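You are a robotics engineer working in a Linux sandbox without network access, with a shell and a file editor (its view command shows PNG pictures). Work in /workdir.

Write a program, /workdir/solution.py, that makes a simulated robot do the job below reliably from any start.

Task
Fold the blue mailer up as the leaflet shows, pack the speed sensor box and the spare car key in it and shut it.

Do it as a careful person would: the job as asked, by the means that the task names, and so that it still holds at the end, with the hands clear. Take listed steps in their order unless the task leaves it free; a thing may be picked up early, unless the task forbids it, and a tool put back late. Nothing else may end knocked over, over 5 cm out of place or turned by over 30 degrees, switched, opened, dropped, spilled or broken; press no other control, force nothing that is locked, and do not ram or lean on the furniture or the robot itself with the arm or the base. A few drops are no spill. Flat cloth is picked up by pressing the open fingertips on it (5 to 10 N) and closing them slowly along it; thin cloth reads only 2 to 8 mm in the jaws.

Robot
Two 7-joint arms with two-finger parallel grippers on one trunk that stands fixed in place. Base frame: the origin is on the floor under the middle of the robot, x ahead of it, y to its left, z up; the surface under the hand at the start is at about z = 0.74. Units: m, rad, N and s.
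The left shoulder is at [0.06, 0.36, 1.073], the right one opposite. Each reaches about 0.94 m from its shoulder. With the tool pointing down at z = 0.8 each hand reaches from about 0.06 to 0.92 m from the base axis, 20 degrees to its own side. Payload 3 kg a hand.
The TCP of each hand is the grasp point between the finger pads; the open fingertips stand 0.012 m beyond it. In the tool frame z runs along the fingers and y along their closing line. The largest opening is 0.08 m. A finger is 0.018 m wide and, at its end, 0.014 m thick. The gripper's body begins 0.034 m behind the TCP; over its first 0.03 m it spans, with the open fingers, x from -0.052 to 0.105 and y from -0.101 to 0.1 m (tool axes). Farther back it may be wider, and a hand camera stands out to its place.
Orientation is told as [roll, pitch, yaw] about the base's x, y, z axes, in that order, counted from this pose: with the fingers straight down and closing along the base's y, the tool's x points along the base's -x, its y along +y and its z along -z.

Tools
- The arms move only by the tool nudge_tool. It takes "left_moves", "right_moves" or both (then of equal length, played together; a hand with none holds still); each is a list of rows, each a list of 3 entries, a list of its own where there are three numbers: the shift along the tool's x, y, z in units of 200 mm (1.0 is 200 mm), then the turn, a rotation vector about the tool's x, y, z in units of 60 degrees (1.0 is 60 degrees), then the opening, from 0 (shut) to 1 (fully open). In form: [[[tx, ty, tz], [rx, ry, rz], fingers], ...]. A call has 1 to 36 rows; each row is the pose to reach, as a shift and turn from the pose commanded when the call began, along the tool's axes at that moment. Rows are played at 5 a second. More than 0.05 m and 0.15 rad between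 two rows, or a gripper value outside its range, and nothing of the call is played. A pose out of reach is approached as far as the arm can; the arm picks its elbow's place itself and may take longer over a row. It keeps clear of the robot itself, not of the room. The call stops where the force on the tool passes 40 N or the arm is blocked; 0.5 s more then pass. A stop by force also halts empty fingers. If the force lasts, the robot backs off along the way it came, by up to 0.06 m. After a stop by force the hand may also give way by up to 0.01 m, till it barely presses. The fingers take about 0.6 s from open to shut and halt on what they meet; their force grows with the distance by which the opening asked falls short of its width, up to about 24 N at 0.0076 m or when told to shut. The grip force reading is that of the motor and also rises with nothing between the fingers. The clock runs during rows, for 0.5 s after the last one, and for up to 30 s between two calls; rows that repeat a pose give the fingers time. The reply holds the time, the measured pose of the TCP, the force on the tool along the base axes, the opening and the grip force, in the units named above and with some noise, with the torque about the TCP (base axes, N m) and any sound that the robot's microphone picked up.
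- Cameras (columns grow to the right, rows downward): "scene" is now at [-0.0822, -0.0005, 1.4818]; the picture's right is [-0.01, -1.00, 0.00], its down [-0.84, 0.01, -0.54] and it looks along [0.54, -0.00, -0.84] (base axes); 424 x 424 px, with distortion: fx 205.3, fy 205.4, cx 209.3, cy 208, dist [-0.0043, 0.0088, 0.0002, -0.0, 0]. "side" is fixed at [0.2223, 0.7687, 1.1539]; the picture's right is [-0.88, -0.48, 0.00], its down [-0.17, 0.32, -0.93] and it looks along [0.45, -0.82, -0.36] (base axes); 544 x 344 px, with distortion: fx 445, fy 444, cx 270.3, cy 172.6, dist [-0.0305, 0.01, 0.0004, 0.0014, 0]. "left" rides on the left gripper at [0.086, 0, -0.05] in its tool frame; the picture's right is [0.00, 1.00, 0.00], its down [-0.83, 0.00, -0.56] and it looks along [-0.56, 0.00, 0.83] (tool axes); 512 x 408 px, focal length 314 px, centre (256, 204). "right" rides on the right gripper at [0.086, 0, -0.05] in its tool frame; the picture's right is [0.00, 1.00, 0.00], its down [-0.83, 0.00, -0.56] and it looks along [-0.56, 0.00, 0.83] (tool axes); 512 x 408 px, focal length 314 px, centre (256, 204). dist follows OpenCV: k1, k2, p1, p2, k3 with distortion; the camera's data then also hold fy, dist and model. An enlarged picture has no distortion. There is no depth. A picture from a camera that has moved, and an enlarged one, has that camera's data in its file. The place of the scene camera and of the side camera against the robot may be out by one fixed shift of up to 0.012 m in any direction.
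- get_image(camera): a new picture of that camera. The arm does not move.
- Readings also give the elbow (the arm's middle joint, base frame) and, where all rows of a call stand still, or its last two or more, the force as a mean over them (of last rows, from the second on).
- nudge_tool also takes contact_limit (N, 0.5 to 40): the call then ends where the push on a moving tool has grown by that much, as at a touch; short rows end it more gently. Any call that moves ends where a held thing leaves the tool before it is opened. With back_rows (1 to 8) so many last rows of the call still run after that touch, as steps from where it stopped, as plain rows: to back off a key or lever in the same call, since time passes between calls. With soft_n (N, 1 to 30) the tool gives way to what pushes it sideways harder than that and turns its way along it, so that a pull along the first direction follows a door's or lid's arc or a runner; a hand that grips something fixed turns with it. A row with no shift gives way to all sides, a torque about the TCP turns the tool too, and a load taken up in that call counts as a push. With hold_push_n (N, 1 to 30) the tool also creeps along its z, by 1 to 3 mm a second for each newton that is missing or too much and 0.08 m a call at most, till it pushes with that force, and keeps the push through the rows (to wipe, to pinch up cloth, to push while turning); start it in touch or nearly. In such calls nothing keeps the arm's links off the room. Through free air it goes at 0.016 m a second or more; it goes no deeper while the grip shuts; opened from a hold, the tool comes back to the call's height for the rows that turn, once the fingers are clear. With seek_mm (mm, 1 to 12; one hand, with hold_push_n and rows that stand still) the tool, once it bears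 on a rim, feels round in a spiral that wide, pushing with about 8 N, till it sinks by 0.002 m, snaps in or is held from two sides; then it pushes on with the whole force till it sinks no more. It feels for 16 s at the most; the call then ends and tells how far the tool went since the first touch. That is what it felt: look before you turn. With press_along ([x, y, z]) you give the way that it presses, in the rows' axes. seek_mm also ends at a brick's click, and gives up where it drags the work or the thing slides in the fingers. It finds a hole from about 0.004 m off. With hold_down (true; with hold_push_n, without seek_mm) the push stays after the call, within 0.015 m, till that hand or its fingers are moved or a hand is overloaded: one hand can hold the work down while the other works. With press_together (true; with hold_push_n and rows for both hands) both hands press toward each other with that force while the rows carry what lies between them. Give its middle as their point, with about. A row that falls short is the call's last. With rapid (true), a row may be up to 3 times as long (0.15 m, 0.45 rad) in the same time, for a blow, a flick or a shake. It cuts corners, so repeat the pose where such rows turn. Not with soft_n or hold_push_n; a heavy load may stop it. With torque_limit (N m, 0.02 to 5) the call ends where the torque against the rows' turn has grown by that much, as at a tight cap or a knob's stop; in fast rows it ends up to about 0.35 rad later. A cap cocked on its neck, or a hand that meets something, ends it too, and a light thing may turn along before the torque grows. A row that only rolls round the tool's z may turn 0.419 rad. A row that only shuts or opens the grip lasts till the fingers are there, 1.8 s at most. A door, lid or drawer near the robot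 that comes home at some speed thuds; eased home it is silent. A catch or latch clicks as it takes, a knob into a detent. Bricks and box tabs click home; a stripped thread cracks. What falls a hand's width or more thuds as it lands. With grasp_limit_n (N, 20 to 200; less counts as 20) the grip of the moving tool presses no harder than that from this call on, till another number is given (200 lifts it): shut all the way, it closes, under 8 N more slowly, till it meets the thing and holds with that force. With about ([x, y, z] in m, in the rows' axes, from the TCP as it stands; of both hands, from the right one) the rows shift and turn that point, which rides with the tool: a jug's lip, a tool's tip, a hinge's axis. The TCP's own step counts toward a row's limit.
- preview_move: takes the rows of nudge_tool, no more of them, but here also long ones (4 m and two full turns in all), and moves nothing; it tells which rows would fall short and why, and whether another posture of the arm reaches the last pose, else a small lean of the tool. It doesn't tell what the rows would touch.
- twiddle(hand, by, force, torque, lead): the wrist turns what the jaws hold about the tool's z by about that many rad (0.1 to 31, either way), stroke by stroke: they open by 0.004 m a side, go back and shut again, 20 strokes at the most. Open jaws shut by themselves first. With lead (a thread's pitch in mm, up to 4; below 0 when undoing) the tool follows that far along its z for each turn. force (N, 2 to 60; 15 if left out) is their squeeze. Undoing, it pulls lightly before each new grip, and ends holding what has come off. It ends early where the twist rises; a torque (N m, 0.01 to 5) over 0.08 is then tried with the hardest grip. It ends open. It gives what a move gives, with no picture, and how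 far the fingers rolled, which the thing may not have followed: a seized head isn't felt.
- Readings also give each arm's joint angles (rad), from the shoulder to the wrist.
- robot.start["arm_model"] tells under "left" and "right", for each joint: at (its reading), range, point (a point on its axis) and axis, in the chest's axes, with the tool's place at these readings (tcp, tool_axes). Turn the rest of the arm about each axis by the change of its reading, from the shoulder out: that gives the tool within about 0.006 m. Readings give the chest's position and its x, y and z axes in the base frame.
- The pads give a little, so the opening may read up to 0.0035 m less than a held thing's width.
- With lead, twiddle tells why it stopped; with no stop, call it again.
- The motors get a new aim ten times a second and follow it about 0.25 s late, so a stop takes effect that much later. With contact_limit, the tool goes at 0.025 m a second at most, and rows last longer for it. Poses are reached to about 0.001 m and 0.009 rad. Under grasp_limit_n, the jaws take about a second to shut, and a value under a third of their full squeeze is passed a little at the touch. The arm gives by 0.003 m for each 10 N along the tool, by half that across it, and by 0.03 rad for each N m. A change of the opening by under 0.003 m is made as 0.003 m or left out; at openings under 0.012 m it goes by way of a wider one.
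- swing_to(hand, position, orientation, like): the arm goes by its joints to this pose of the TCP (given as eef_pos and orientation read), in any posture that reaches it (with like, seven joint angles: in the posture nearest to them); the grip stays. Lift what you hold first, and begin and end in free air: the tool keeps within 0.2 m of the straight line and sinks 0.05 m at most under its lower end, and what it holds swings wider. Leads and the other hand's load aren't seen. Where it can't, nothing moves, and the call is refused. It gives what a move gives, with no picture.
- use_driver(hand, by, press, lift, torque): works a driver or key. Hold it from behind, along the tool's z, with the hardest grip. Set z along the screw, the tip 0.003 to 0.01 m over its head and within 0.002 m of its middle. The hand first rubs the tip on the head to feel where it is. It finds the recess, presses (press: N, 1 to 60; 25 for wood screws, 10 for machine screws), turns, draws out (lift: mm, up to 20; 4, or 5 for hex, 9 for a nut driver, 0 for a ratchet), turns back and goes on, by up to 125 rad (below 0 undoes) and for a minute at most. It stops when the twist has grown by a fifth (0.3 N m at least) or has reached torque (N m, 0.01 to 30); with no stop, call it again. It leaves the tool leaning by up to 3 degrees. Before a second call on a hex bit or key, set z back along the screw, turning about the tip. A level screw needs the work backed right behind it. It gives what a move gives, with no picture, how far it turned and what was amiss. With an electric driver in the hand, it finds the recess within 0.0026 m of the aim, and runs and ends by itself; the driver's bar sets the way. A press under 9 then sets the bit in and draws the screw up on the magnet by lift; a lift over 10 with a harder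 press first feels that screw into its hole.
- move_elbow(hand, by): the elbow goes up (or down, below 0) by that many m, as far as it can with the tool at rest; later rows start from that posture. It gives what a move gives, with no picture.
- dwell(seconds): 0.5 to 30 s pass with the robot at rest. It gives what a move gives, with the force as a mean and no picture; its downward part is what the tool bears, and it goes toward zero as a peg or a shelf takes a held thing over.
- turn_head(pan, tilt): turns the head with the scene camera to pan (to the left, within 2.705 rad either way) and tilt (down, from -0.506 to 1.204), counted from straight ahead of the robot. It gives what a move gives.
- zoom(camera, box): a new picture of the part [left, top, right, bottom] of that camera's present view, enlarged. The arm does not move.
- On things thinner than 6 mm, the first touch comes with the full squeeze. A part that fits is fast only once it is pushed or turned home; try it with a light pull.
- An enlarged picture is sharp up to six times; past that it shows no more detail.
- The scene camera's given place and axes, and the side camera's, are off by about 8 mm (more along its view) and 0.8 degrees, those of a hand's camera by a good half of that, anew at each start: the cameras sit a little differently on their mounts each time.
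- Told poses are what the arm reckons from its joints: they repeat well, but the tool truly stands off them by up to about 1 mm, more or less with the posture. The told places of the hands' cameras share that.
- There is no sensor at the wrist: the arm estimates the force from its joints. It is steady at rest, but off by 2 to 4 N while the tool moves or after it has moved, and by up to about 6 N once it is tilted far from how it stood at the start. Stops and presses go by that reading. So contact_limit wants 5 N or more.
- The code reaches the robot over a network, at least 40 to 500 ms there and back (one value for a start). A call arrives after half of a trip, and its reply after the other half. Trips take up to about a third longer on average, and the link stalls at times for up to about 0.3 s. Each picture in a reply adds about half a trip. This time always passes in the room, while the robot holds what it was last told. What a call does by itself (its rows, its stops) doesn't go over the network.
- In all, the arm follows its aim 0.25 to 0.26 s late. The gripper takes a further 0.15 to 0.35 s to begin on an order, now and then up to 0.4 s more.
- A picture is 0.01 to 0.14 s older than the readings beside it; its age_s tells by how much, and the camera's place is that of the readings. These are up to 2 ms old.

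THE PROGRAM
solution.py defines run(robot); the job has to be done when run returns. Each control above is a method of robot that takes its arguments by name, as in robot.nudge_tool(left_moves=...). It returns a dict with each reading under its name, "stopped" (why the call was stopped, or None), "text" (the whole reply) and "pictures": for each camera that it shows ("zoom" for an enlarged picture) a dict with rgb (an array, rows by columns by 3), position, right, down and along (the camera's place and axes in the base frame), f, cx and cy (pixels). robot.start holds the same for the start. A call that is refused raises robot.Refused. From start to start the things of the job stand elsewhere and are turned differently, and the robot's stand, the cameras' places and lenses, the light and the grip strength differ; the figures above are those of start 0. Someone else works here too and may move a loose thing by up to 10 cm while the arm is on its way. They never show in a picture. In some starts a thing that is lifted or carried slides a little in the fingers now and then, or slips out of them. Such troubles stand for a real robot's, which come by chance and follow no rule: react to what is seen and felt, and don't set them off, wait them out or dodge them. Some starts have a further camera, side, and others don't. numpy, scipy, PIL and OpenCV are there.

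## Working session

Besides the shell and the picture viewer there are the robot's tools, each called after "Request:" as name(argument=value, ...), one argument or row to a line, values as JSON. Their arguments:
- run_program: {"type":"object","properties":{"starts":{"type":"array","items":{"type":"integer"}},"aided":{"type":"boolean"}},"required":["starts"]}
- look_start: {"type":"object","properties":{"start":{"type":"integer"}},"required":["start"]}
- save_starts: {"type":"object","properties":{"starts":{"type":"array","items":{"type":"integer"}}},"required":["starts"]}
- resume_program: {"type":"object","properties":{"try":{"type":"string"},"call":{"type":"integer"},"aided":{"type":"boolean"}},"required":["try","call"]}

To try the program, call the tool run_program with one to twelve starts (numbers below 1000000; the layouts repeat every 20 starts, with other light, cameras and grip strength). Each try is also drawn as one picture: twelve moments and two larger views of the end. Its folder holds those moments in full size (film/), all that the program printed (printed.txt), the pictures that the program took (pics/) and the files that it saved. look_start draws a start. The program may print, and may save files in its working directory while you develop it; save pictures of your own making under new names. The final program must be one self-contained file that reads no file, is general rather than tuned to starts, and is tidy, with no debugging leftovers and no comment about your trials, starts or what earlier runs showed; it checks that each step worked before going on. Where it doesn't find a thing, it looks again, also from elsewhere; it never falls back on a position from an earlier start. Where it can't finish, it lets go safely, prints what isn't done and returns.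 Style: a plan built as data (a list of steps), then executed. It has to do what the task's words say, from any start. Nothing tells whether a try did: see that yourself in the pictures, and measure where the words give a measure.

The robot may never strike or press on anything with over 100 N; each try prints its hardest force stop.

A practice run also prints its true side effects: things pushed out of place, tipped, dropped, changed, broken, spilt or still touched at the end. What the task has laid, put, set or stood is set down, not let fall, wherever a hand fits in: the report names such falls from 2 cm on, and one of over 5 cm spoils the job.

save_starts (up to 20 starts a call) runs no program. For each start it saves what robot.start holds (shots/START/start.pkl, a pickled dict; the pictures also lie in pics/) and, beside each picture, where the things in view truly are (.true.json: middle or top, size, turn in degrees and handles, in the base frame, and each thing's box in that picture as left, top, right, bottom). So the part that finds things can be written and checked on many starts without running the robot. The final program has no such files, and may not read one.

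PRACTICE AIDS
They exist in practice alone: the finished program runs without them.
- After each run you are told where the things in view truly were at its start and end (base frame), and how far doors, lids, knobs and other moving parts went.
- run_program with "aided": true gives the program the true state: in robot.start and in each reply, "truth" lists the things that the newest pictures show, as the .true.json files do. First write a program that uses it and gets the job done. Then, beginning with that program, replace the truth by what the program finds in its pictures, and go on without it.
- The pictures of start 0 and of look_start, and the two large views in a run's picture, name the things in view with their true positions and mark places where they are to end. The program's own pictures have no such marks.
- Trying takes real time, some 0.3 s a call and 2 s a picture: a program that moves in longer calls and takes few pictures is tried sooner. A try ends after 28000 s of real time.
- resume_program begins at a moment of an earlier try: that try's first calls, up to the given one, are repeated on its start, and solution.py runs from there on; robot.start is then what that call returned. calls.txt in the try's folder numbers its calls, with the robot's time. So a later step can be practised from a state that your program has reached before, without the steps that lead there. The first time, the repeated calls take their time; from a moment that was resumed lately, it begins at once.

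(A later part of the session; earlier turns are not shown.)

```bash
cd /workdir && cat src/steps.py
```

```text
# ---------------------------------------------------------------- the work
# What is carried: by which hand, the height of its grip and the hand's picture of it when it was gripped.
Load = namedtuple("Load", "side item height picture")


class Job:
    """The steps of the job and what is known of the mailer.

    Poses are written for the left hand working on the left side while the right one
    helps; side -1 mirrors them."""

    def __init__(self, robot):
        self.robot = robot
        self.rig = Rig(robot)
        self.errors = {name: np.zeros(6) for name in ("scene", *HAND.values())}
        self.scene = None                 # a whole view of the scene camera
        self.backdrop = None              # a view of the table and its blue parts that aren't the mailer
        self.edge = None                  # x of the table's front edge
        self.site = None                  # x, y and heading of the mailer
        self.folds = {}                   # angles of the creases that have been worked
        self.locked = set()               # creases that can't move any more
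        self.anchor = None                # the site as the helping hand holds it
        self.held = None                  # the wall that it holds, and the working side
        self.load = None

    # -- looking

    def scene_view(self, x, y, z, radius):
        """An enlarged view of the scene camera round a point."""
        point, size = vec(x, y, z), len(self.scene.blue)
        half = np.clip(radius * self.scene.picture["f"] / np.linalg.norm(point - self.scene.eye), size / 12 + 1, size / 2)
        corner = np.clip(self.scene.project(point) - half, 0, size - 2 * half)
        box = [int(value) for value in (*corner, *(corner.astype(int) + int(2 * half)))]
        picture = self.robot.zoom(camera="scene", box=box)["pictures"]["zoom"]
        view = View(picture, self.errors["scene"], self.rig.limbs())
        if self.backdrop:
            view.leave_out(*self.backdrop)
        return view

    def hand_picture(self, side):
        return self.robot.get_image(camera=HAND[side])["pictures"][HAND[side]]

    def hand_view(self, side, fingers=False):
        """The view of a hand's camera, with or without the part that shows its fingers."""
        picture = self.hand_picture(side)
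        return View(picture, self.errors[HAND[side]], rows=None if fingers else int(picture["cy"] + 0.24 * picture["f"]))

    def view_from(self, side, x, y, yaw):
        """Takes a hand's camera to where it has that point of the table in the middle of its view."""
        self.rig.move(side, pose(*spot(vec(x, y, yaw), (-110, 0)), 300, yaw=yaw, gap=80))
        return self.hand_view(side)

    def locate(self, folds, headings):
        """Searches the whole table for the mailer."""
        view = self.scene_view(600, 0, 0, 480)
        site = fit_mailer(view, search_mailer(view, folds, headings), folds, {})[0]
        return site, view

    def mailer_view(self):
        flat = self.folds.get("back", 0) < 60
        return self.scene_view(*spot(self.site, (50 if flat else 20, 0)), 40 if flat else 70, 255 if flat else 235)

    def look(self, doubtful=()):
        """Measures the site and the folds; those named may have any angle."""
        loose = {name: () for name in self.folds if name not in self.locked}
        loose.update({name: span(-20, 120, 5) for name in doubtful})
        for again in (False, True):
            if again:
                self.site = self.locate(self.folds, self.site[2] + span(-48, 48, 6))[0]
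            view = self.mailer_view()
            site, folds = fit_mailer(view, self.site, self.folds, loose)
            if mismatch(view, draw_mailer(view, site, folds)) < 0.02:
                self.site, self.folds = site, folds
                return
        raise Trouble("the mailer does not look as it should")

    def confirm(self):
        """A last look, with the hands near, whether the mailer still stands where it was seen."""
        view = self.mailer_view()
        if mismatch(view, draw_mailer(view, self.site, self.folds)) > 0.02:
            raise Trouble("the mailer has moved")

    def amiss(self, folds):
        """Looks, and names the folds that are out of their ranges."""
        self.look(folds)
        return [f"the {name} stands at {self.folds[name]:.0f} degrees"
                for name, (least, most) in folds.items() if not least <= self.folds[name] <= most]

    def check(self, folds):
        if folds and (faults := self.amiss(folds)):
            raise Trouble(", ".join(faults))

    def done_after_all(self, folds):
        """After trouble, looks at the mailer anew and tells whether there are folds to make and all are made."""
        return self.edge is not None and not self.amiss(folds) and bool(folds)

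    def look_inside(self, side):
        """A view into the box from above."""
        self.work(side, pose(-30, 260, 260, yaw=-45, gap=80))
        view = self.view_from(side, *self.site[:2], -side * 90)
        self.work(side, pose(-30, 260, 260, yaw=-45, gap=80))
        self.rest(side)
        return view

    def packed(self, item, site):
        """The corners of an item in the mailer's frame if it lies in the box, else None."""
        if site is None or (abs(within(self.site, site)) > (50, 80)).any():
            return None
        length, width = item.size[:2]
        return np.array([within(self.site, spot(site, corner)) for corner in rect(-length / 2, length / 2, -width / 2, width / 2)])

    def find(self, item):
        """The site of an item; it is searched with the scene camera, then in the box and on the table with those of the hands."""
        def views(first):
            for side in (first, -first):
                yield self.scene_view(self.edge + 200, side * 250, 0, 330)
            if self.locked:
                yield self.look_inside(first)
            for side in (first, -first):
                view = self.view_from(side, self.edge + 200, side * 300, 0)
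                self.rest(side)
                yield view

        for view in views(1 if item is SENSOR else -1):
            if (site := find_item(view, item, self.edge)) is not None:
                return site
        raise Trouble(f"the {item.name} is not to be seen")

    def find_blank(self):
        """Turns the head till the scene camera shows the flat blank; gives that view of the table."""
        for pan, tilt in ((0.0, 0.85), (0.4, 0.75), (-0.4, 0.75)):
            self.robot.turn_head(pan=pan, tilt=tilt)
            self.scene = View(self.robot.get_image(camera="scene")["pictures"]["scene"])
            self.site, table = self.locate({}, range(0, 360, 6))
            if mismatch(table, draw_mailer(table, self.site, {})) < 0.1:
                return table
        raise Trouble("the blank is not to be seen")

    def survey(self):
        """Finds the blank and the table's edge, and learns from the blank how the cameras sit."""
        def aside(side):
            return [pose(330, side * 540, 280, gap=80)]

        self.errors = {name: np.zeros(6) for name in self.errors}
        self.rig.move_both({side: aside(side) for side in HAND})
        for side in HAND:
            self.rig.set_elbow(side, 0)
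        table = self.find_blank()
        middle = spot(self.site, CENTROID)
        views = {name: [] for name in self.errors}
        views["scene"].append(self.scene_view(*middle, 0, 280))
        for side, name in HAND.items():
            views[name] += [self.view_from(side, *middle, side * yaw) for yaw in (10, -100)]
            self.rig.move(side, pose(520, side * 380, 280, gap=80))
            self.rig.set_elbow(side, 0)
            self.rig.move(side, *aside(side))
        views["scene"].append(self.scene_view(*middle, 0, 280))
        sites = {name: search_mailer(own[0], {}, self.site[2] + span(-3, 3, 1)) for name, own in views.items()}
        self.site, self.errors = calibrate(views, sites)
        for view in (self.scene, table):
            view.correct(self.errors["scene"])
        self.edge = find_edge(table)
        self.backdrop = table, other_blue(table, self.site)

    def feel_table(self):
        """Each hand touches the blank to learn at which height it meets the table."""
        middle = spot(self.site, CENTROID)
        self.rest(*HAND)
        for side in HAND:
            touch = pose(*middle + 60 * inward(side, middle), CARD)
            self.rig.move(side, shifted(touch, z=90), shifted(touch, z=30), 60, shifted(touch, z=6), 4, shifted(touch, z=-3.5))
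            self.rig.level(side, CARD)
            self.lift_off(side, 100)
            self.rest(side)

    # -- moving about the mailer

    def work(self, side, *legs, carrying=False):
        self.rig.move(side, *legs_at(self.site, side, legs), carrying=carrying)

    def help(self, side, *legs, carrying=False):
        self.rig.move(-side, *legs_at(self.anchor if self.held else self.site, side, legs), carrying=carrying)

    def both(self, side, work, help):
        self.rig.move_both({side: legs_at(self.site, side, work),
                            -side: legs_at(self.anchor if self.held else self.site, side, help)})

    def rest(self, *sides):
        """Takes free hands to their places beside the mailer, out of the scene camera's way."""
        places = {side: pose(self.edge + 100, side * 360, 210, gap=40) for side in sides}
        with suppress(OutOfReach):
            self.rig.move_both({side: [place] for side, place in places.items()})
        for side, place in places.items():
            self.rig.swing(side, place)

    def lean_on(self, p, force):
        """The right hand comes down on the card at pose p and holds it to the table.

        It aims a little askew, since the arm gives outward and the way it leans, which would shove the card."""
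        p = placed(self.site, p)
        askew = force * (0.04 * inward(-1, p) - 0.002 * p[3:5])
        self.rig.move(-1, shifted(p, z=25), 60, shifted(p, z=5), 4, p, shifted(p, *askew, -force / STIFFNESS))

    def lift_off(self, hand, height):
        p = self.rig.aim[hand]
        self.rig.move(hand, 40, shifted(p, z=12), 220, shifted(p, z=height))

    def hold_front(self, side):
        """The helping hand takes the front wall and stands it upright."""
        if self.held == ("front", side):
            return
        self.let_go()
        grip = on_front_wall(self.folds["front"], 40)
        self.help(side, pose(-40, -240, 190, yaw=45, gap=40), shifted(grip, z=60))
        self.confirm()
        self.help(side, 80, grip, shifted(grip, gap=0))
        self.grasped("front", side, 0.3, 6)
        self.stand_front(side)

    def upright(self):
        """The angle for the front wall; till it is locked, it leans out enough for the side walls to pass its ears."""
        return 90 if self.locked else 88

    def stand_front(self, side):
        self.folds["front"] = self.upright()
        upright = on_front_wall(self.upright(), 0)
        self.help(side, 40, shifted(upright, z=1), 7.5, shifted(upright, z=-3))

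    def hold_side(self, side):
        """The helping hand takes the side wall on its own side; its body backs the lid."""
        if self.held == ("side", side):
            return
        self.let_go()
        self.help(side, shifted(SIDE_GRIP, y=-70, back=110), shifted(SIDE_GRIP, back=60))
        self.confirm()
        self.help(side, 80, SIDE_GRIP, shifted(SIDE_GRIP, gap=0), 7.5, shifted(SIDE_GRIP, z=-2, gap=0))
        self.grasped("side", side, 2, 14)

    def grasped(self, wall, side, least, most):
        self.held, self.anchor = (wall, side), self.site.copy()
        if not least < self.rig.gap(-side) < most:
            raise Trouble(f"the {wall} wall is not between the fingers")

    def let_go(self):
        """The helping hand, if it holds a wall, leaves it."""
        if not self.held:
            return
        wall, side = self.held
        if wall == "front":
            free = on_front_wall(90 if self.locked else 85, 40)
            self.help(side, 20, shifted(free, gap=0), free, 220, shifted(free, z=70), pose(-60, -220, 190, yaw=45, gap=40))
        else:
            self.help(side, shifted(SIDE_GRIP, gap=0), SIDE_GRIP, 120, shifted(SIDE_GRIP, back=60), 220, pose(-60, -240, 190))
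        self.held = None
        self.rest(-side)
        self.look()

    def draw_to(self, side, y):
        """The helping hand draws the mailer by its front wall to where both arms work well."""
        self.hold_front(side)
        lifted = shifted(on_front_wall(88 if self.locked else 83, 0), z=2)
        goal = vec(np.clip(600, self.edge + 95, self.edge + 180), y, 0)
        self.help(side, 60, lifted)
        self.site = self.anchor = goal
        self.help(side, 80, lifted, carrying=True)
        self.stand_front(side)
        self.look()
        if apart(self.site, goal) > 20:
            raise Trouble("the mailer did not come along")

    def withdraw(self):
        """After trouble, both hands let go and leave the work; an item that is still held is put on the table."""
        if self.edge is None:
            return
        holder = self.held and -self.held[1]
        self.held = None
        for side in sorted(HAND, key=lambda side: side == holder):
            p = self.rig.aim[side]
            if self.load and self.load.side == side and self.rig.gap(side) > 15:
                self.put_back()
                continue
            gap = self.rig.gap(side) + 12 * (p[6] < 35)
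            clear = shifted(p, back=60, gap=gap)
            self.rig.move(side, shifted(p, gap=gap))
            above = pose(np.clip(clear[0], 400, 770), clear[1] + side * 80, 250, yaw=p[5] / 2, gap=gap)
            for speed, q in ((60, clear), (150, above)):
                with suppress(OutOfReach):
                    self.rig.move(side, speed, q)
            self.rest(side)
        self.load = None

    # -- making room

    def pick(self, item, site, grip_at, width):
        """Takes an item just off the table, with the grip that grip_at gives for its site and the hand."""
        side = 1 if site[1] > self.site[1] else -1
        self.rest(side)
        for _ in range(5):
            self.rig.move(side, shifted(grip_at(site, side), z=130))
            seen = find_item(self.hand_view(side), item, self.edge)
            if seen is None:
                self.rest(side)
                site = self.find(item)
                continue
            moved, site = np.linalg.norm(seen[:2] - site[:2]) > 15, seen
            if not moved:
                grip = grip_at(site, side)
                self.rig.move(side, shifted(grip, z=30))
                view = self.hand_view(side, fingers=True)
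                if mismatch(view, draw_block(view, site, item.size - vec(10, 10, 0))) < 0.12:
                    break
        else:
            raise Trouble(f"the {item.name} does not lie still")
        self.rig.move(side, 25, grip, contact_limit=10)
        self.rig.move(side, shifted(grip, gap=0))
        self.load = Load(side, item, grip[2], self.hand_picture(side))
< truncated lines 318-483 >
..., -20, 85.5, 114.7), (angle - 60) / 60)
            return behind({"front": 88, "left front ear": angle}, "left front ear", -u, v, lean=(0, lean), yaw=yaw)

        def back(angle):
            *lean, yaw, u = blend((15, 39, 65, 87.5), (18, 75, 104, 89.5), (angle - 20) / 90)
            wall = np.interp(angle, (-35, -5, 90, 150), (max(self.folds["back"], 66), 91, 88, 75))
            return behind({"back": wall, "left back ear": angle}, "left back ear", u,
                          np.interp(angle, (90, 140), (118.7, 106.7)), lean=lean, yaw=yaw, gap=80, finger=-1)

        self.hold_front(side)
        self.work(side, shifted(front(-20), y=40, z=70), shifted(front(-20), z=45), front(-20), 60, *map(front, span(-20, 160, 10)))
        self.rig.wait(5)
        self.work(side, 100, *map(front, span(160, 60, 15)), 220, shifted(front(60), y=40, z=40),
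                  shifted(back(-35), y=50, z=20), 120, back(-35), 60, *map(back, span(-35, 160, 10)))
        self.rig.wait(5)
        self.work(side, 100, *map(back, span(160, 60, 15)), 220, shifted(back(60), y=60, z=40))
        self.rest(side)

    def stand_back(self, side):
        """Pushes the back wall upright again, so that its ears stay under the side walls' tops."""
        def over(angle):
            return behind({"back": angle}, "back", HALF_DEPTH + 200, 40)

        self.hold_front(side)
        start = min(self.folds["back"] - 8, 70)
        self.work(side, pose(130, 200, 270), shifted(over(start), z=65), over(start), 80, *map(over, span(start, 92, 8)),
                  40, over(84), 220, shifted(over(84), x=10, z=50), pose(60, 200, 260))
        self.rest(side)

    def fold_side(self, side):
        outer, top, inner = (f"{HAND[side]} {part}" for part in ("outer", "top", "inner"))
        pinched_before = top in self.folds
        self.hold_front(side)
        self.rig.set_elbow(side, 0.7)
        if self.folds.get(outer, 0) < 25:
            self.folds[outer] = 0
            self.raise_side(side)
        if self.folds[outer] < 80:
            self.roll_side(side)
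        else:
            self.work(side, pose(-20, 220, 170, gap=30), pose(-4, 85, 90, gap=30), 60, pose(-4, 85, 23, gap=30))
        folded = dict.fromkeys(("front", outer, top, inner, HAND[side] + " front ear", HAND[side] + " back ear"), 90)
        self.folds.update(folded, back=89)
        clicked = self.lock_side(side)
        self.rest(side)
        self.check({outer: (82, 98)})
        if not clicked and not pinched_before:
            raise Trouble("the tab did not click into its slot")
        self.folds.update(folded, back=89)
        self.locked.update(folded, ["back"] if self.locked else [])

    def raise_side(self, side):
        """The helper tips the mailer a little, so that a finger gets under the side wall and lifts it."""
        def under(angle):
            return behind({"left outer": angle}, "left inner", -20, 200, lean=(0, 50), gap=80, finger=1)

        low = pose(-20, 200, 25, lean=(0, 50), gap=80, point=(0, 40, 0))
        level = on_front_wall(self.upright(), 0)
        self.work(side, pose(20, 260, 130, lean=(0, 40), gap=80))
        self.both(side, [shifted(low, y=45, z=50), shifted(low, y=40)], [40, level, swung(level, X, 8, (0, -130, 0))])
        self.work(side, 100, low)
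        self.help(side, 40, shifted(level, z=1), 7.5, shifted(level, z=-3))
        self.work(side, 100, *map(under, span(16, 90, 8)), 150, *map(under, span(90, 40, 12)), shifted(under(40), y=100))

    def roll_side(self, side):
        """Rolls the side wall up, over the ears and down inside."""
        def chain(t):
            return {"left outer": min(t, 91), "left top": np.clip(t - 91, 0, 90), "left inner": np.clip(t - 181, 0, 89)}

        def roll(t):
            lean = np.interp(t, (181, 250), (22, 0))
            hand = dict(lean=(0, lean), finger=-1)
            shut = behind(chain(max(t, 181)), "left inner", -4, 196, **hand)
            return behind(chain(t), "left inner", -4, 196, gap=(92 - shut[1]) / cos(lean), **hand)

        self.work(side, shifted(roll(35), y=45), 100, roll(35), 60, *map(roll, span(35, 95, 10)))
        self.help(side, 20, shifted(on_front_wall(90, 0), z=-3))
        self.folds["front"] = 90
        self.work(side, 60, *map(roll, span(95, 250, 10)))

    def lock_side(self, side):
        """Pinches the double wall lightly and presses its top down till the tab clicks into the floor."""
        def pinch(gap, z=23):
            return pose(-4, 90.5 - gap / 2, z, gap=gap)

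        self.work(side, 30, pinch(20))
        clicks = self.rig.clicks
        for gap in (10, 10.4, 9.6, 10, 10.8, 9.2, 10):
            self.work(side, 30, pinch(16), pinch(16), *[pinch(gap)] * 4, 6, pinch(gap, 14), 15, pinch(gap))
            if self.rig.clicks > clicks:
                break
        self.work(side, 30, pose(-4, 85, 23, gap=30), 120, pose(-4, 85, 90, gap=30), 220, pose(-20, 220, 170, gap=30))
        return self.rig.clicks > clicks

    # -- packing

    def fetch(self, item, grip_at, width):
        """Picks an item up for packing and gives the hand; gives None if it lies in the box already."""
        self.let_go()
        site = self.find(item)
        if self.packed(item, site) is not None:
            return None
        if abs(site[1] - self.site[1]) < 240:
            side = 1 if site[1] > self.site[1] else -1
            self.draw_to(side, site[1] - side * 240)
            self.let_go()
            self.put_aside(item)
            self.draw_to(side, 0)
            self.let_go()
            site = self.find(item)
        return self.pick(item, site, grip_at, width)

    def pack_sensor(self):
        """The hand can't reach the floor, so the sensor box goes in slanted, one corner first."""
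        def by_its_end(site, side):
            yaw = wrap(site[2], 180)
            return pose(*spot(vec(*site[:2], yaw), (-38, 0)), 8, yaw=yaw, gap=65)

        if side := self.fetch(SENSOR, by_its_end, 40):
            level = pose(0, 38, -2, yaw=-90)
            slant = turn(Z, -26.5) @ turn(X, 31) @ turn(Y, -37)
            down = pose_of(vec(-2, -8, 46.5) + slant @ level[:3], slant @ axes(level), -120, 0)
            self.carry(pose(-40, 300, 18, yaw=-90))
            self.confirm()
            self.carry(pose(-55, 210, 90, yaw=-90))
            self.work(side, 150, pose(-67, 165, 92, yaw=-90), pose(-67, 70, 92, yaw=-90), shifted(down, x=-25, z=72),
                      80, shifted(down, x=-3, z=55), shifted(down, z=20), 20, shifted(down, z=5), 7.5, down, carrying=True)
            self.load = None
            self.work(side, shifted(down, gap=48), shifted(down, gap=48), 25, shifted(down, back=20, gap=48),
                      150, shifted(down, back=90, gap=48), 220, pose(-20, 230, 190, yaw=-60, gap=48))
        self.sensor_corners()

    def sensor_corners(self):
        view = self.look_inside(1)
        self.look()
        corners = self.packed(SENSOR, find_item(view, SENSOR, self.edge))
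        if corners is None:
            raise Trouble(f"the {SENSOR.name} is not in the mailer")
        return corners

    def settle_sensor(self, side):
        """Tilts the box, so that the sensor box slides to the back wall and leaves room for the key."""
        level = on_front_wall(90, 0)
        self.hold_front(side)
        tilts = [swung(level, Y, angle, (53, 0, 0)) for angle in span(3, 46, 8)]
        self.help(side, 60, *tilts, *tilts[-1:] * 4, *tilts[::-1], 10, level, carrying=True)
        self.let_go()
        if self.sensor_corners()[:, 0].min() < -6:
            raise Trouble(f"the {SENSOR.name} leaves no room")

    def pack_key(self):
        def by_its_ends(site, side):
            return pose(*site[:2], 4, yaw=wrap(site[2] + 90, 180), gap=80)

        down = pose(-23, 0, 19.5)
        if side := self.fetch(KEY, by_its_ends, 68):
            self.carry(pose(-30, 270, 14))
            self.confirm()
            self.carry(pose(-30, 200, 84), pose(-28, 140, 84))
            self.work(side, 150, pose(-25, 0, 84), 80, shifted(down, z=15), 15, down, carrying=True)
            self.load = None
            self.work(side, shifted(down, gap=80), shifted(down, gap=80), 100, shifted(down, x=-5, z=80, gap=80),
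                      220, pose(-30, 230, 150, gap=80))
        view = self.look_inside(-1)
        drawing = draw_block(view, vec(*spot(self.site, down[:2]), self.site[2] + 90), KEY.size)
        if (drawing * view.foreign).sum() < 0.6 * drawing.sum() and self.packed(KEY, find_item(view, KEY, self.edge)) is None:
            raise Trouble(f"the {KEY.name} is not in the mailer")

    # -- shutting

    def fold_wing(self, side, hold):
        def stroke(angle):
            *lean, u = blend((23, 51, 172), (-43, 25, 176), (angle - 30) / 130)
            return behind({"back": 90, "left wing": angle}, "left wing", u, 117, lean=lean)

        hold(self, side)
        self.rig.set_elbow(side, 0)
        self.work(side, pose(40, 240, 150, lean=(15, 40)), shifted(stroke(-20), x=8, y=60), shifted(stroke(-20), x=8),
                  60, *map(stroke, span(-10, 168, 10)))
        self.rig.wait(5)
        self.work(side, 100, *map(stroke, span(168, 70, 12)), 220, shifted(stroke(70), y=70))
        self.rest(side)

    def fold_flap(self, side):
        def stroke(angle):
            return behind({"back": 90, "lid": 5, "flap": angle}, "flap", 254, 30, lean=(20, 20))

        self.hold_side(side)
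        self.work(side, shifted(stroke(-25), x=10, y=150, z=10), shifted(stroke(-25), x=10), 60, *map(stroke, span(-15, 105, 10)))
        self.rig.wait(5)
        self.work(side, 100, *map(stroke, span(105, 40, 12)), 220, shifted(stroke(40), z=30), shifted(stroke(40), y=120, z=30))
        self.rest(side)

    def shut(self, side):
        """One finger folds the flap under while the other swings the lid down; the helper backs the box."""
        def astride(lid, flap):
            folds = {"back": 90, "lid": lid, "flap": flap}
            hand = dict(lean=(np.interp(lid, (0, 50), (24, -7)), 0), yaw=-90)
            reach = np.interp(lid, (50, 75), (246, 225))
            near, far = behind(folds, "flap", reach, -15, finger=-1, **hand), behind(folds, "lid", 200, -15, finger=1, **hand)
            normal = panel_frames(folds)["lid"][0][:, 2]
            gap = (far - near)[:3] @ normal / (axes(near)[:, 1] @ normal) + np.interp(flap, (50, 100), (24, 0))
            return behind(folds, "flap", reach, -15, finger=-1, gap=gap, **hand)

        self.let_go()
        lid, flap = self.folds["lid"] + 5, self.folds["flap"] - 15
        stop = touching(vec(52, -70, 42), X, lean=(22, -36), yaw=90)
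        over = pose(-38, -15, 68.5, yaw=-90, gap=64)
        tuck = [] if lid > 75 else [
            astride(lid, flap), 30, *(astride(lid, angle) for angle in span(flap, 115, 9)),
            40, *(astride(angle, 115) for angle in span(lid, 62, 5)), 30, astride(68, 112), astride(74, 107),
            pose(-27, -15, 68.5, lean=(-2, 0), yaw=-90, gap=42)]
        self.both(side, [pose(20, 160, 260, yaw=-90, gap=40), shifted((tuck or [over])[0], z=45)],
                  [pose(40, -220, 120, lean=(10, -30), yaw=90), shifted(stop, x=20, y=-70, z=10)])
        self.confirm()
        self.help(side, shifted(stop, x=15), 40, stop)
        self.work(side, 80, *tuck, over, 7.5, shifted(over, z=-14))
        self.rig.wait(6)
        self.work(side, 40, shifted(over, z=15), 220, shifted(over, z=90), pose(0, 220, 200, yaw=-45, gap=70))
        self.help(side, 60, shifted(stop, x=15), 220, shifted(stop, x=20, y=-70, z=10), pose(0, -240, 200, yaw=45))
        self.rest(*HAND)
        self.check_lid(side)

    def check_lid(self, side):
        """Only a view from the side shows whether the lid is all the way down."""
        self.look(("lid", "flap"))
        if self.folds["lid"] > 70:
            self.work(side, pose(0, 155, 205, lean=(0, 28), yaw=-90, gap=80))
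            view = self.hand_view(side)
            self.rest(side)
            self.folds = fit_mailer(view, self.site, {**self.folds, "lid": 90, "flap": 90}, {"lid": span(70, 90, 2)})[1]
        if self.folds["lid"] < 86:
            raise Trouble(f"the lid stands at {self.folds['lid']:.0f} degrees")


# A step: what it does, how, with which arguments, and the range in which it has to leave each fold.
Step = namedtuple("Step", "aim action arguments folds", defaults=((), {}))
PLAN = [
    Step("find the blank", Job.survey),
    Step("feel how high the table is", Job.feel_table),
    Step("lay the speed sensor box aside", Job.put_aside, (SENSOR,)),
    Step("lay the spare car key aside", Job.put_aside, (KEY,)),
    Step("slide the blank to the table's edge", Job.place_blank),
    Step("raise the back wall", Job.raise_back, (), {"back": (30, 100)}),
    Step("fold up the front wall", Job.fold_front, (), {"front": (65, 100)}),
    Step("fold up the back wall", Job.fold_back, (), {"back": (78, 105), "left back ear": (-30, 15), "right back ear": (-30, 15)}),
    Step("draw the mailer onto the table", Job.draw_to, (1, 0)),
    Step("fold in the left ears", Job.fold_ears, (1,), {"back": (55, 100), "left front ear": (78, 115), "left back ear": (78, 115)}),
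    Step("fold in the right ears", Job.fold_ears, (-1,), {"back": (55, 100), "right front ear": (78, 115), "right back ear": (78, 115)}),
    Step("stand the back wall upright", Job.stand_back, (-1,), {"back": (85, 96)}),
    Step("fold over and lock the right wall", Job.fold_side, (-1,)),
    Step("fold over and lock the left wall", Job.fold_side, (1,)),
    Step("pack the speed sensor box", Job.pack_sensor),
    Step("settle it at the back wall", Job.settle_sensor, (1,)),
    Step("pack the spare car key", Job.pack_key),
    Step("fold in the lid's left wing", Job.fold_wing, (1, Job.hold_front), {"lid": (-10, 15), "left wing": (85, 115)}),
    Step("fold in the lid's right wing", Job.fold_wing, (-1, Job.hold_side), {"right wing": (85, 115)}),
    Step("fold the tuck flap", Job.fold_flap, (-1,), {"flap": (40, 80)}),
    Step("shut the lid and tuck the flap in", Job.shut, (-1,)),
]
ATTEMPTS = 4


def carry_out(job, step):
    """Tries a step till it has worked, a few times at most; tells whether it has."""
    troubles = Trouble, job.robot.Refused
    for attempt in range(ATTEMPTS):
        try:
            if not (attempt and job.done_after_all(step.folds)):
                step.action(job, *step.arguments)
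                job.check(step.folds)
            return True
        except troubles as trouble:
            print(f"Trouble at '{step.aim}': {trouble}")
        for _ in range(3):
            with suppress(*troubles):
                job.withdraw()
                break
    return False


def run(robot):
    job = Job(robot)
    for index, step in enumerate(PLAN):
        if not carry_out(job, step):
            print("Not done:", "; ".join(rest.aim for rest in PLAN[index:]))
            return
    print("The mailer is folded, packed and shut.")
```

```bash
cd /workdir && sed -n 310,490p src/steps.py
```

```text
                view = self.hand_view(side, fingers=True)
                if mismatch(view, draw_block(view, site, item.size - vec(10, 10, 0))) < 0.12:
                    break
        else:
            raise Trouble(f"the {item.name} does not lie still")
        self.rig.move(side, 25, grip, contact_limit=10)
        self.rig.move(side, shifted(grip, gap=0))
        self.load = Load(side, item, grip[2], self.hand_picture(side))
        self.rig.move(side, 40, shifted(grip, z=10, gap=0), carrying=True)
        if not width - 7 < self.rig.gap(side) < width + 3:
            raise Trouble(f"the {item.name} is not between the fingers")
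        return side

    def carry(self, *legs):
        """Takes the item along beside the mailer; then it has to sit in the fingers as it did."""
        side, item, _, before = self.load
        self.work(side, 150, *legs, carrying=True)
        if slippage(before, self.hand_picture(side)) > 2.5 or self.rig.squeeze(side) < SQUEEZE / 3:
            raise Trouble(f"the {item.name} slides in the fingers")

    def set_down(self, down, *way):
        """Lowers the item till it touches the table and lets go of it."""
        side = self.load.side
        self.rig.move(side, 150, *way, shifted(down, z=12), carrying=True)
        with suppress(Trouble):
            self.rig.move(side, 20, shifted(down, z=0.5), contact_limit=8)
        self.load, free = None, shifted(self.rig.aim[side], gap=80)
        self.rig.move(side, free, 120, shifted(free, z=40), 220, shifted(free, z=130))

    def put_back(self):
        """Sets the item down at the nearest place that is clear of the mailer."""
        side, p = self.load.side, self.rig.aim[self.load.side]
        out = side * (p[1] - self.site[1])
        down = pose(p[0], p[1] + side * max(300 - out, 0), self.load.height, yaw=p[5])
        above = shifted(p, x=-10, z=max(110 - p[2], 0))
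        self.set_down(down, *([60, above, 150, shifted(down, z=100)] if self.locked and out < 130 else []))
        self.rest(side)

    def put_aside(self, item):
        """Lays an item where neither the blank nor the hands will come."""
        def across(site, side):
            return pose(*site[:2], 4, yaw=wrap(site[2] + side * 30, 180) - side * 30, gap=70)

        side = self.pick(item, self.find(item), across, item.size[1])
        x, yaw = (210, 0) if item is SENSOR else (90, 90)
        down = pose(self.edge + x, side * 440, self.load.height, yaw=-side * yaw)
        self.set_down(down)
        seen = find_item(self.hand_view(side), item, self.edge)
        self.rest(side)
        if seen is None or np.linalg.norm(seen[:2] - down[:2]) > 50:
            raise Trouble(f"the {item.name} does not lie aside")

    def place_blank(self, slack=1):
        """Slides the blank till its front wall hangs over the table's edge and its lid points away."""
        goal = vec(self.edge + 45, -10, 0)
        self.rest(*HAND)
        for _ in range(6):
            self.look()
            if (abs(vec(*(self.site - goal)[:2], wrap(self.site[2]))) < slack * vec(8, 15, 3)).all():
                return
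            self.slide_toward(goal)
            self.rest(*HAND)
        raise Trouble("the blank does not come to the table's edge")

    def slide_toward(self, goal):
        """One stroke with the shut fingers of both hands in opposite inner corners of the blank."""
        def pin(site, side, slack, z=1.2):
            c, s = abs(cos(site[2])), abs(sin(site[2]))
            corner = vec(diagonal * (56 + 6 * c + 9 * s + slack), 135 + 6 * s + 9 * c + slack)
            return pose(*spot(site, side * np.sign(cos(site[2] - 23 * diagonal)) * corner), z)

        def hub(angle):
            return vec(min(self.edge + 160, 610) - CENTROID[0] * cos(angle), goal[1], angle)

        heading = wrap(self.site[2])
        start = vec(*self.site[:2], heading)
        strokes = []
        for diagonal in (1, -1):
            slant = wrap(heading - 23 * diagonal, 180)
            if abs(slant) <= 70 and all(in_reach(side, pin(start, side, 20)) for side in HAND):
                strokes.append((abs(end := np.clip(0, heading - slant - 70, heading - slant + 70)), end, diagonal))
        if not strokes:
            self.pull_nearer()
            return
        _, end, diagonal = min(strokes)
        self.rig.move_both({side: [pin(start, side, 20, 60)] for side in HAND})
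        self.look()
        if apart(self.site, start) > 10:
            return
        stations = [start, *map(hub, span(heading, end, 6))] + ([] if end else [goal])
        route = [site for first, last in zip(stations, stations[1:])
                 for site in np.linspace(first, last, int(apart(first, last) / 12) + 2)[1:]]
        self.rig.move_both({side: [100, pin(start, side, 20, 7), 10, pin(start, side, 20), 30, pin(start, side, 2.5),
                                   220, *(pin(site, side, 2.5) for site in route), 5, pin(route[-1], side, 0),
                                   40, pin(route[-1], side, 8), 220, pin(route[-1], side, 8, 60)] for side in HAND})
        self.site = route[-1]

    def pull_nearer(self):
        """Where the blank's corners are out of reach, a hand presses on its middle and drags it."""
        middle = spot(self.site, CENTROID)
        side = 1 if middle[1] > 0 else -1
        press = shifted(touching(vec(*middle, CARD), Z, lean=(-15, 0)), z=-10 / STIFFNESS)
        end = vec(max(self.edge + 80, middle[0] - 120), 0, *press[2:])
        self.rig.move(side, shifted(press, z=60), 60, shifted(press, z=8), 7.5, press, 40, end, shifted(end, z=15), 220, shifted(end, z=80))

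    # -- folding

    def raise_back(self):
        """One hand rocks the blank on the table's edge; the other gets under the lid and lifts the back wall by it."""
        def fork(u, v, z, lean=68):
            return pose(u, v, z, lean=(0, lean), gap=80, point=(0, 40, 0))

        def under(angle, r=187):
            off = 11 + 3 * cos(angle)
            return fork(HALF_DEPTH + r * cos(angle) + off * sin(angle), 52 - min(angle, 90) / 18,
                        1.5 + r * sin(angle) - off * cos(angle), np.interp(angle, (25, 55), (68, 50)))

        self.place_blank(slack=1.3)
        overhang = 103 - (self.site[0] - self.edge)
        tip = pose(-103, -40, 10, lean=(-10, 0))
        hold = touching(vec(-10, 0, CARD), Z, lean=(-25, 0), gap=80)
        self.both(1, [fork(238, 130, 90), fork(238, 100, 47)], [shifted(tip, z=30)])
        self.confirm()
        self.help(1, 60, tip, 15, shifted(tip, z=-7 - 0.31 * overhang))
        self.work(1, 80, fork(238, 52, 47), fork(238, 52, 50))
        self.help(1, 15, tip, 220, shifted(tip, z=50), shifted(hold, z=55))
        self.lean_on(hold, 18)
        self.work(1, 120, *map(under, span(22, 105, 8)), 160, *map(under, span(105, 38, 10)), 220, shifted(under(38), y=100))
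        self.lift_off(-1, 50)
        self.rest(*HAND)

    def fold_front(self):
        """The front wall is taken from below and bent well past upright, so that it springs back to near there."""
        def under(angle, r=48):
            return pose(-HALF_DEPTH - r * cos(angle) - 3 * sin(angle), 55, 1.5 + r * sin(angle) - 3 * cos(angle),
                        lean=(-35, 0), gap=80, point=(-8, -47, -1))

        self.place_blank(slack=1.8)
        self.rig.set_elbow(1, 0)
        hold = touching(vec(5, -40, CARD), Z, lean=(12, 0), gap=70)
        below = shifted(under(-12), z=-18)
        self.both(1, [pose(0, 220, 140, gap=80), pose(-70, 170, 100, lean=(-15, 0), gap=80)], [shifted(hold, z=40)])
        self.confirm()
        self.work(1, 120, shifted(below, x=-35, z=68), 100, shifted(below, x=-25))
        self.lean_on(hold, 26)
        self.work(1, 100, below, 50, *map(under, span(-12, 139, 8)))
        self.rig.wait(5)
        self.work(1, 90, *map(under, span(139, 60, 10)), 220, shifted(under(60), x=-15, z=40), pose(-70, 180, 130, gap=80))
        self.lift_off(-1, 110)
        self.rest(*HAND)

    def fold_back(self):
        def over(angle, r=200):
            lean = np.interp(angle, (95, 135), (0, 32)), np.interp(angle, (45, 80), (30, 0))
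            return behind({"back": angle}, "back", HALF_DEPTH + r, 40, lean=lean)

        self.rig.set_elbow(1, 0.7)
        hold = touching(vec(0, -175, CARD), Z, lean=(0, -15), yaw=90, gap=70)
        self.help(1, shifted(hold, z=100))
        self.confirm()
        self.lean_on(hold, 25)
        angle = self.folds["back"]
        start = shifted(over(angle - 12), x=10)
        self.work(1, pose(start[0] - 60, 200, 260), shifted(start, y=15, z=75), start,
                  120, *map(over, span(angle, 140, 8)), over(137, 50), 20, *[over(a, 50) for a in span(145, 160, 5)])
        self.rig.wait(5)
        self.work(1, 40, over(130, 50), 160, over(130), *map(over, span(130, 70, 8)),
                  220, shifted(over(70), z=55), pose(60, 200, 260))
        self.lift_off(-1, 100)
        self.rest(*HAND)

    def fold_ears(self, side):
        def front(angle):
            lean, yaw, u, v = blend((20, 0, 75.5, 118.7), (35, -20, 85.5, 114.7), (angle - 60) / 60)
            return behind({"front": 88, "left front ear": angle}, "left front ear", -u, v, lean=(0, lean), yaw=yaw)

        def back(angle):
            *lean, yaw, u = blend((15, 39, 65, 87.5), (18, 75, 104, 89.5), (angle - 20) / 90)
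            wall = np.interp(angle, (-35, -5, 90, 150), (max(self.folds["back"], 66), 91, 88, 75))
            return behind({"back": wall, "left back ear": angle}, "left back ear", u,
                          np.interp(angle, (90, 140), (118.7, 106.7)), lean=lean, yaw=yaw, gap=80, finger=-1)
```

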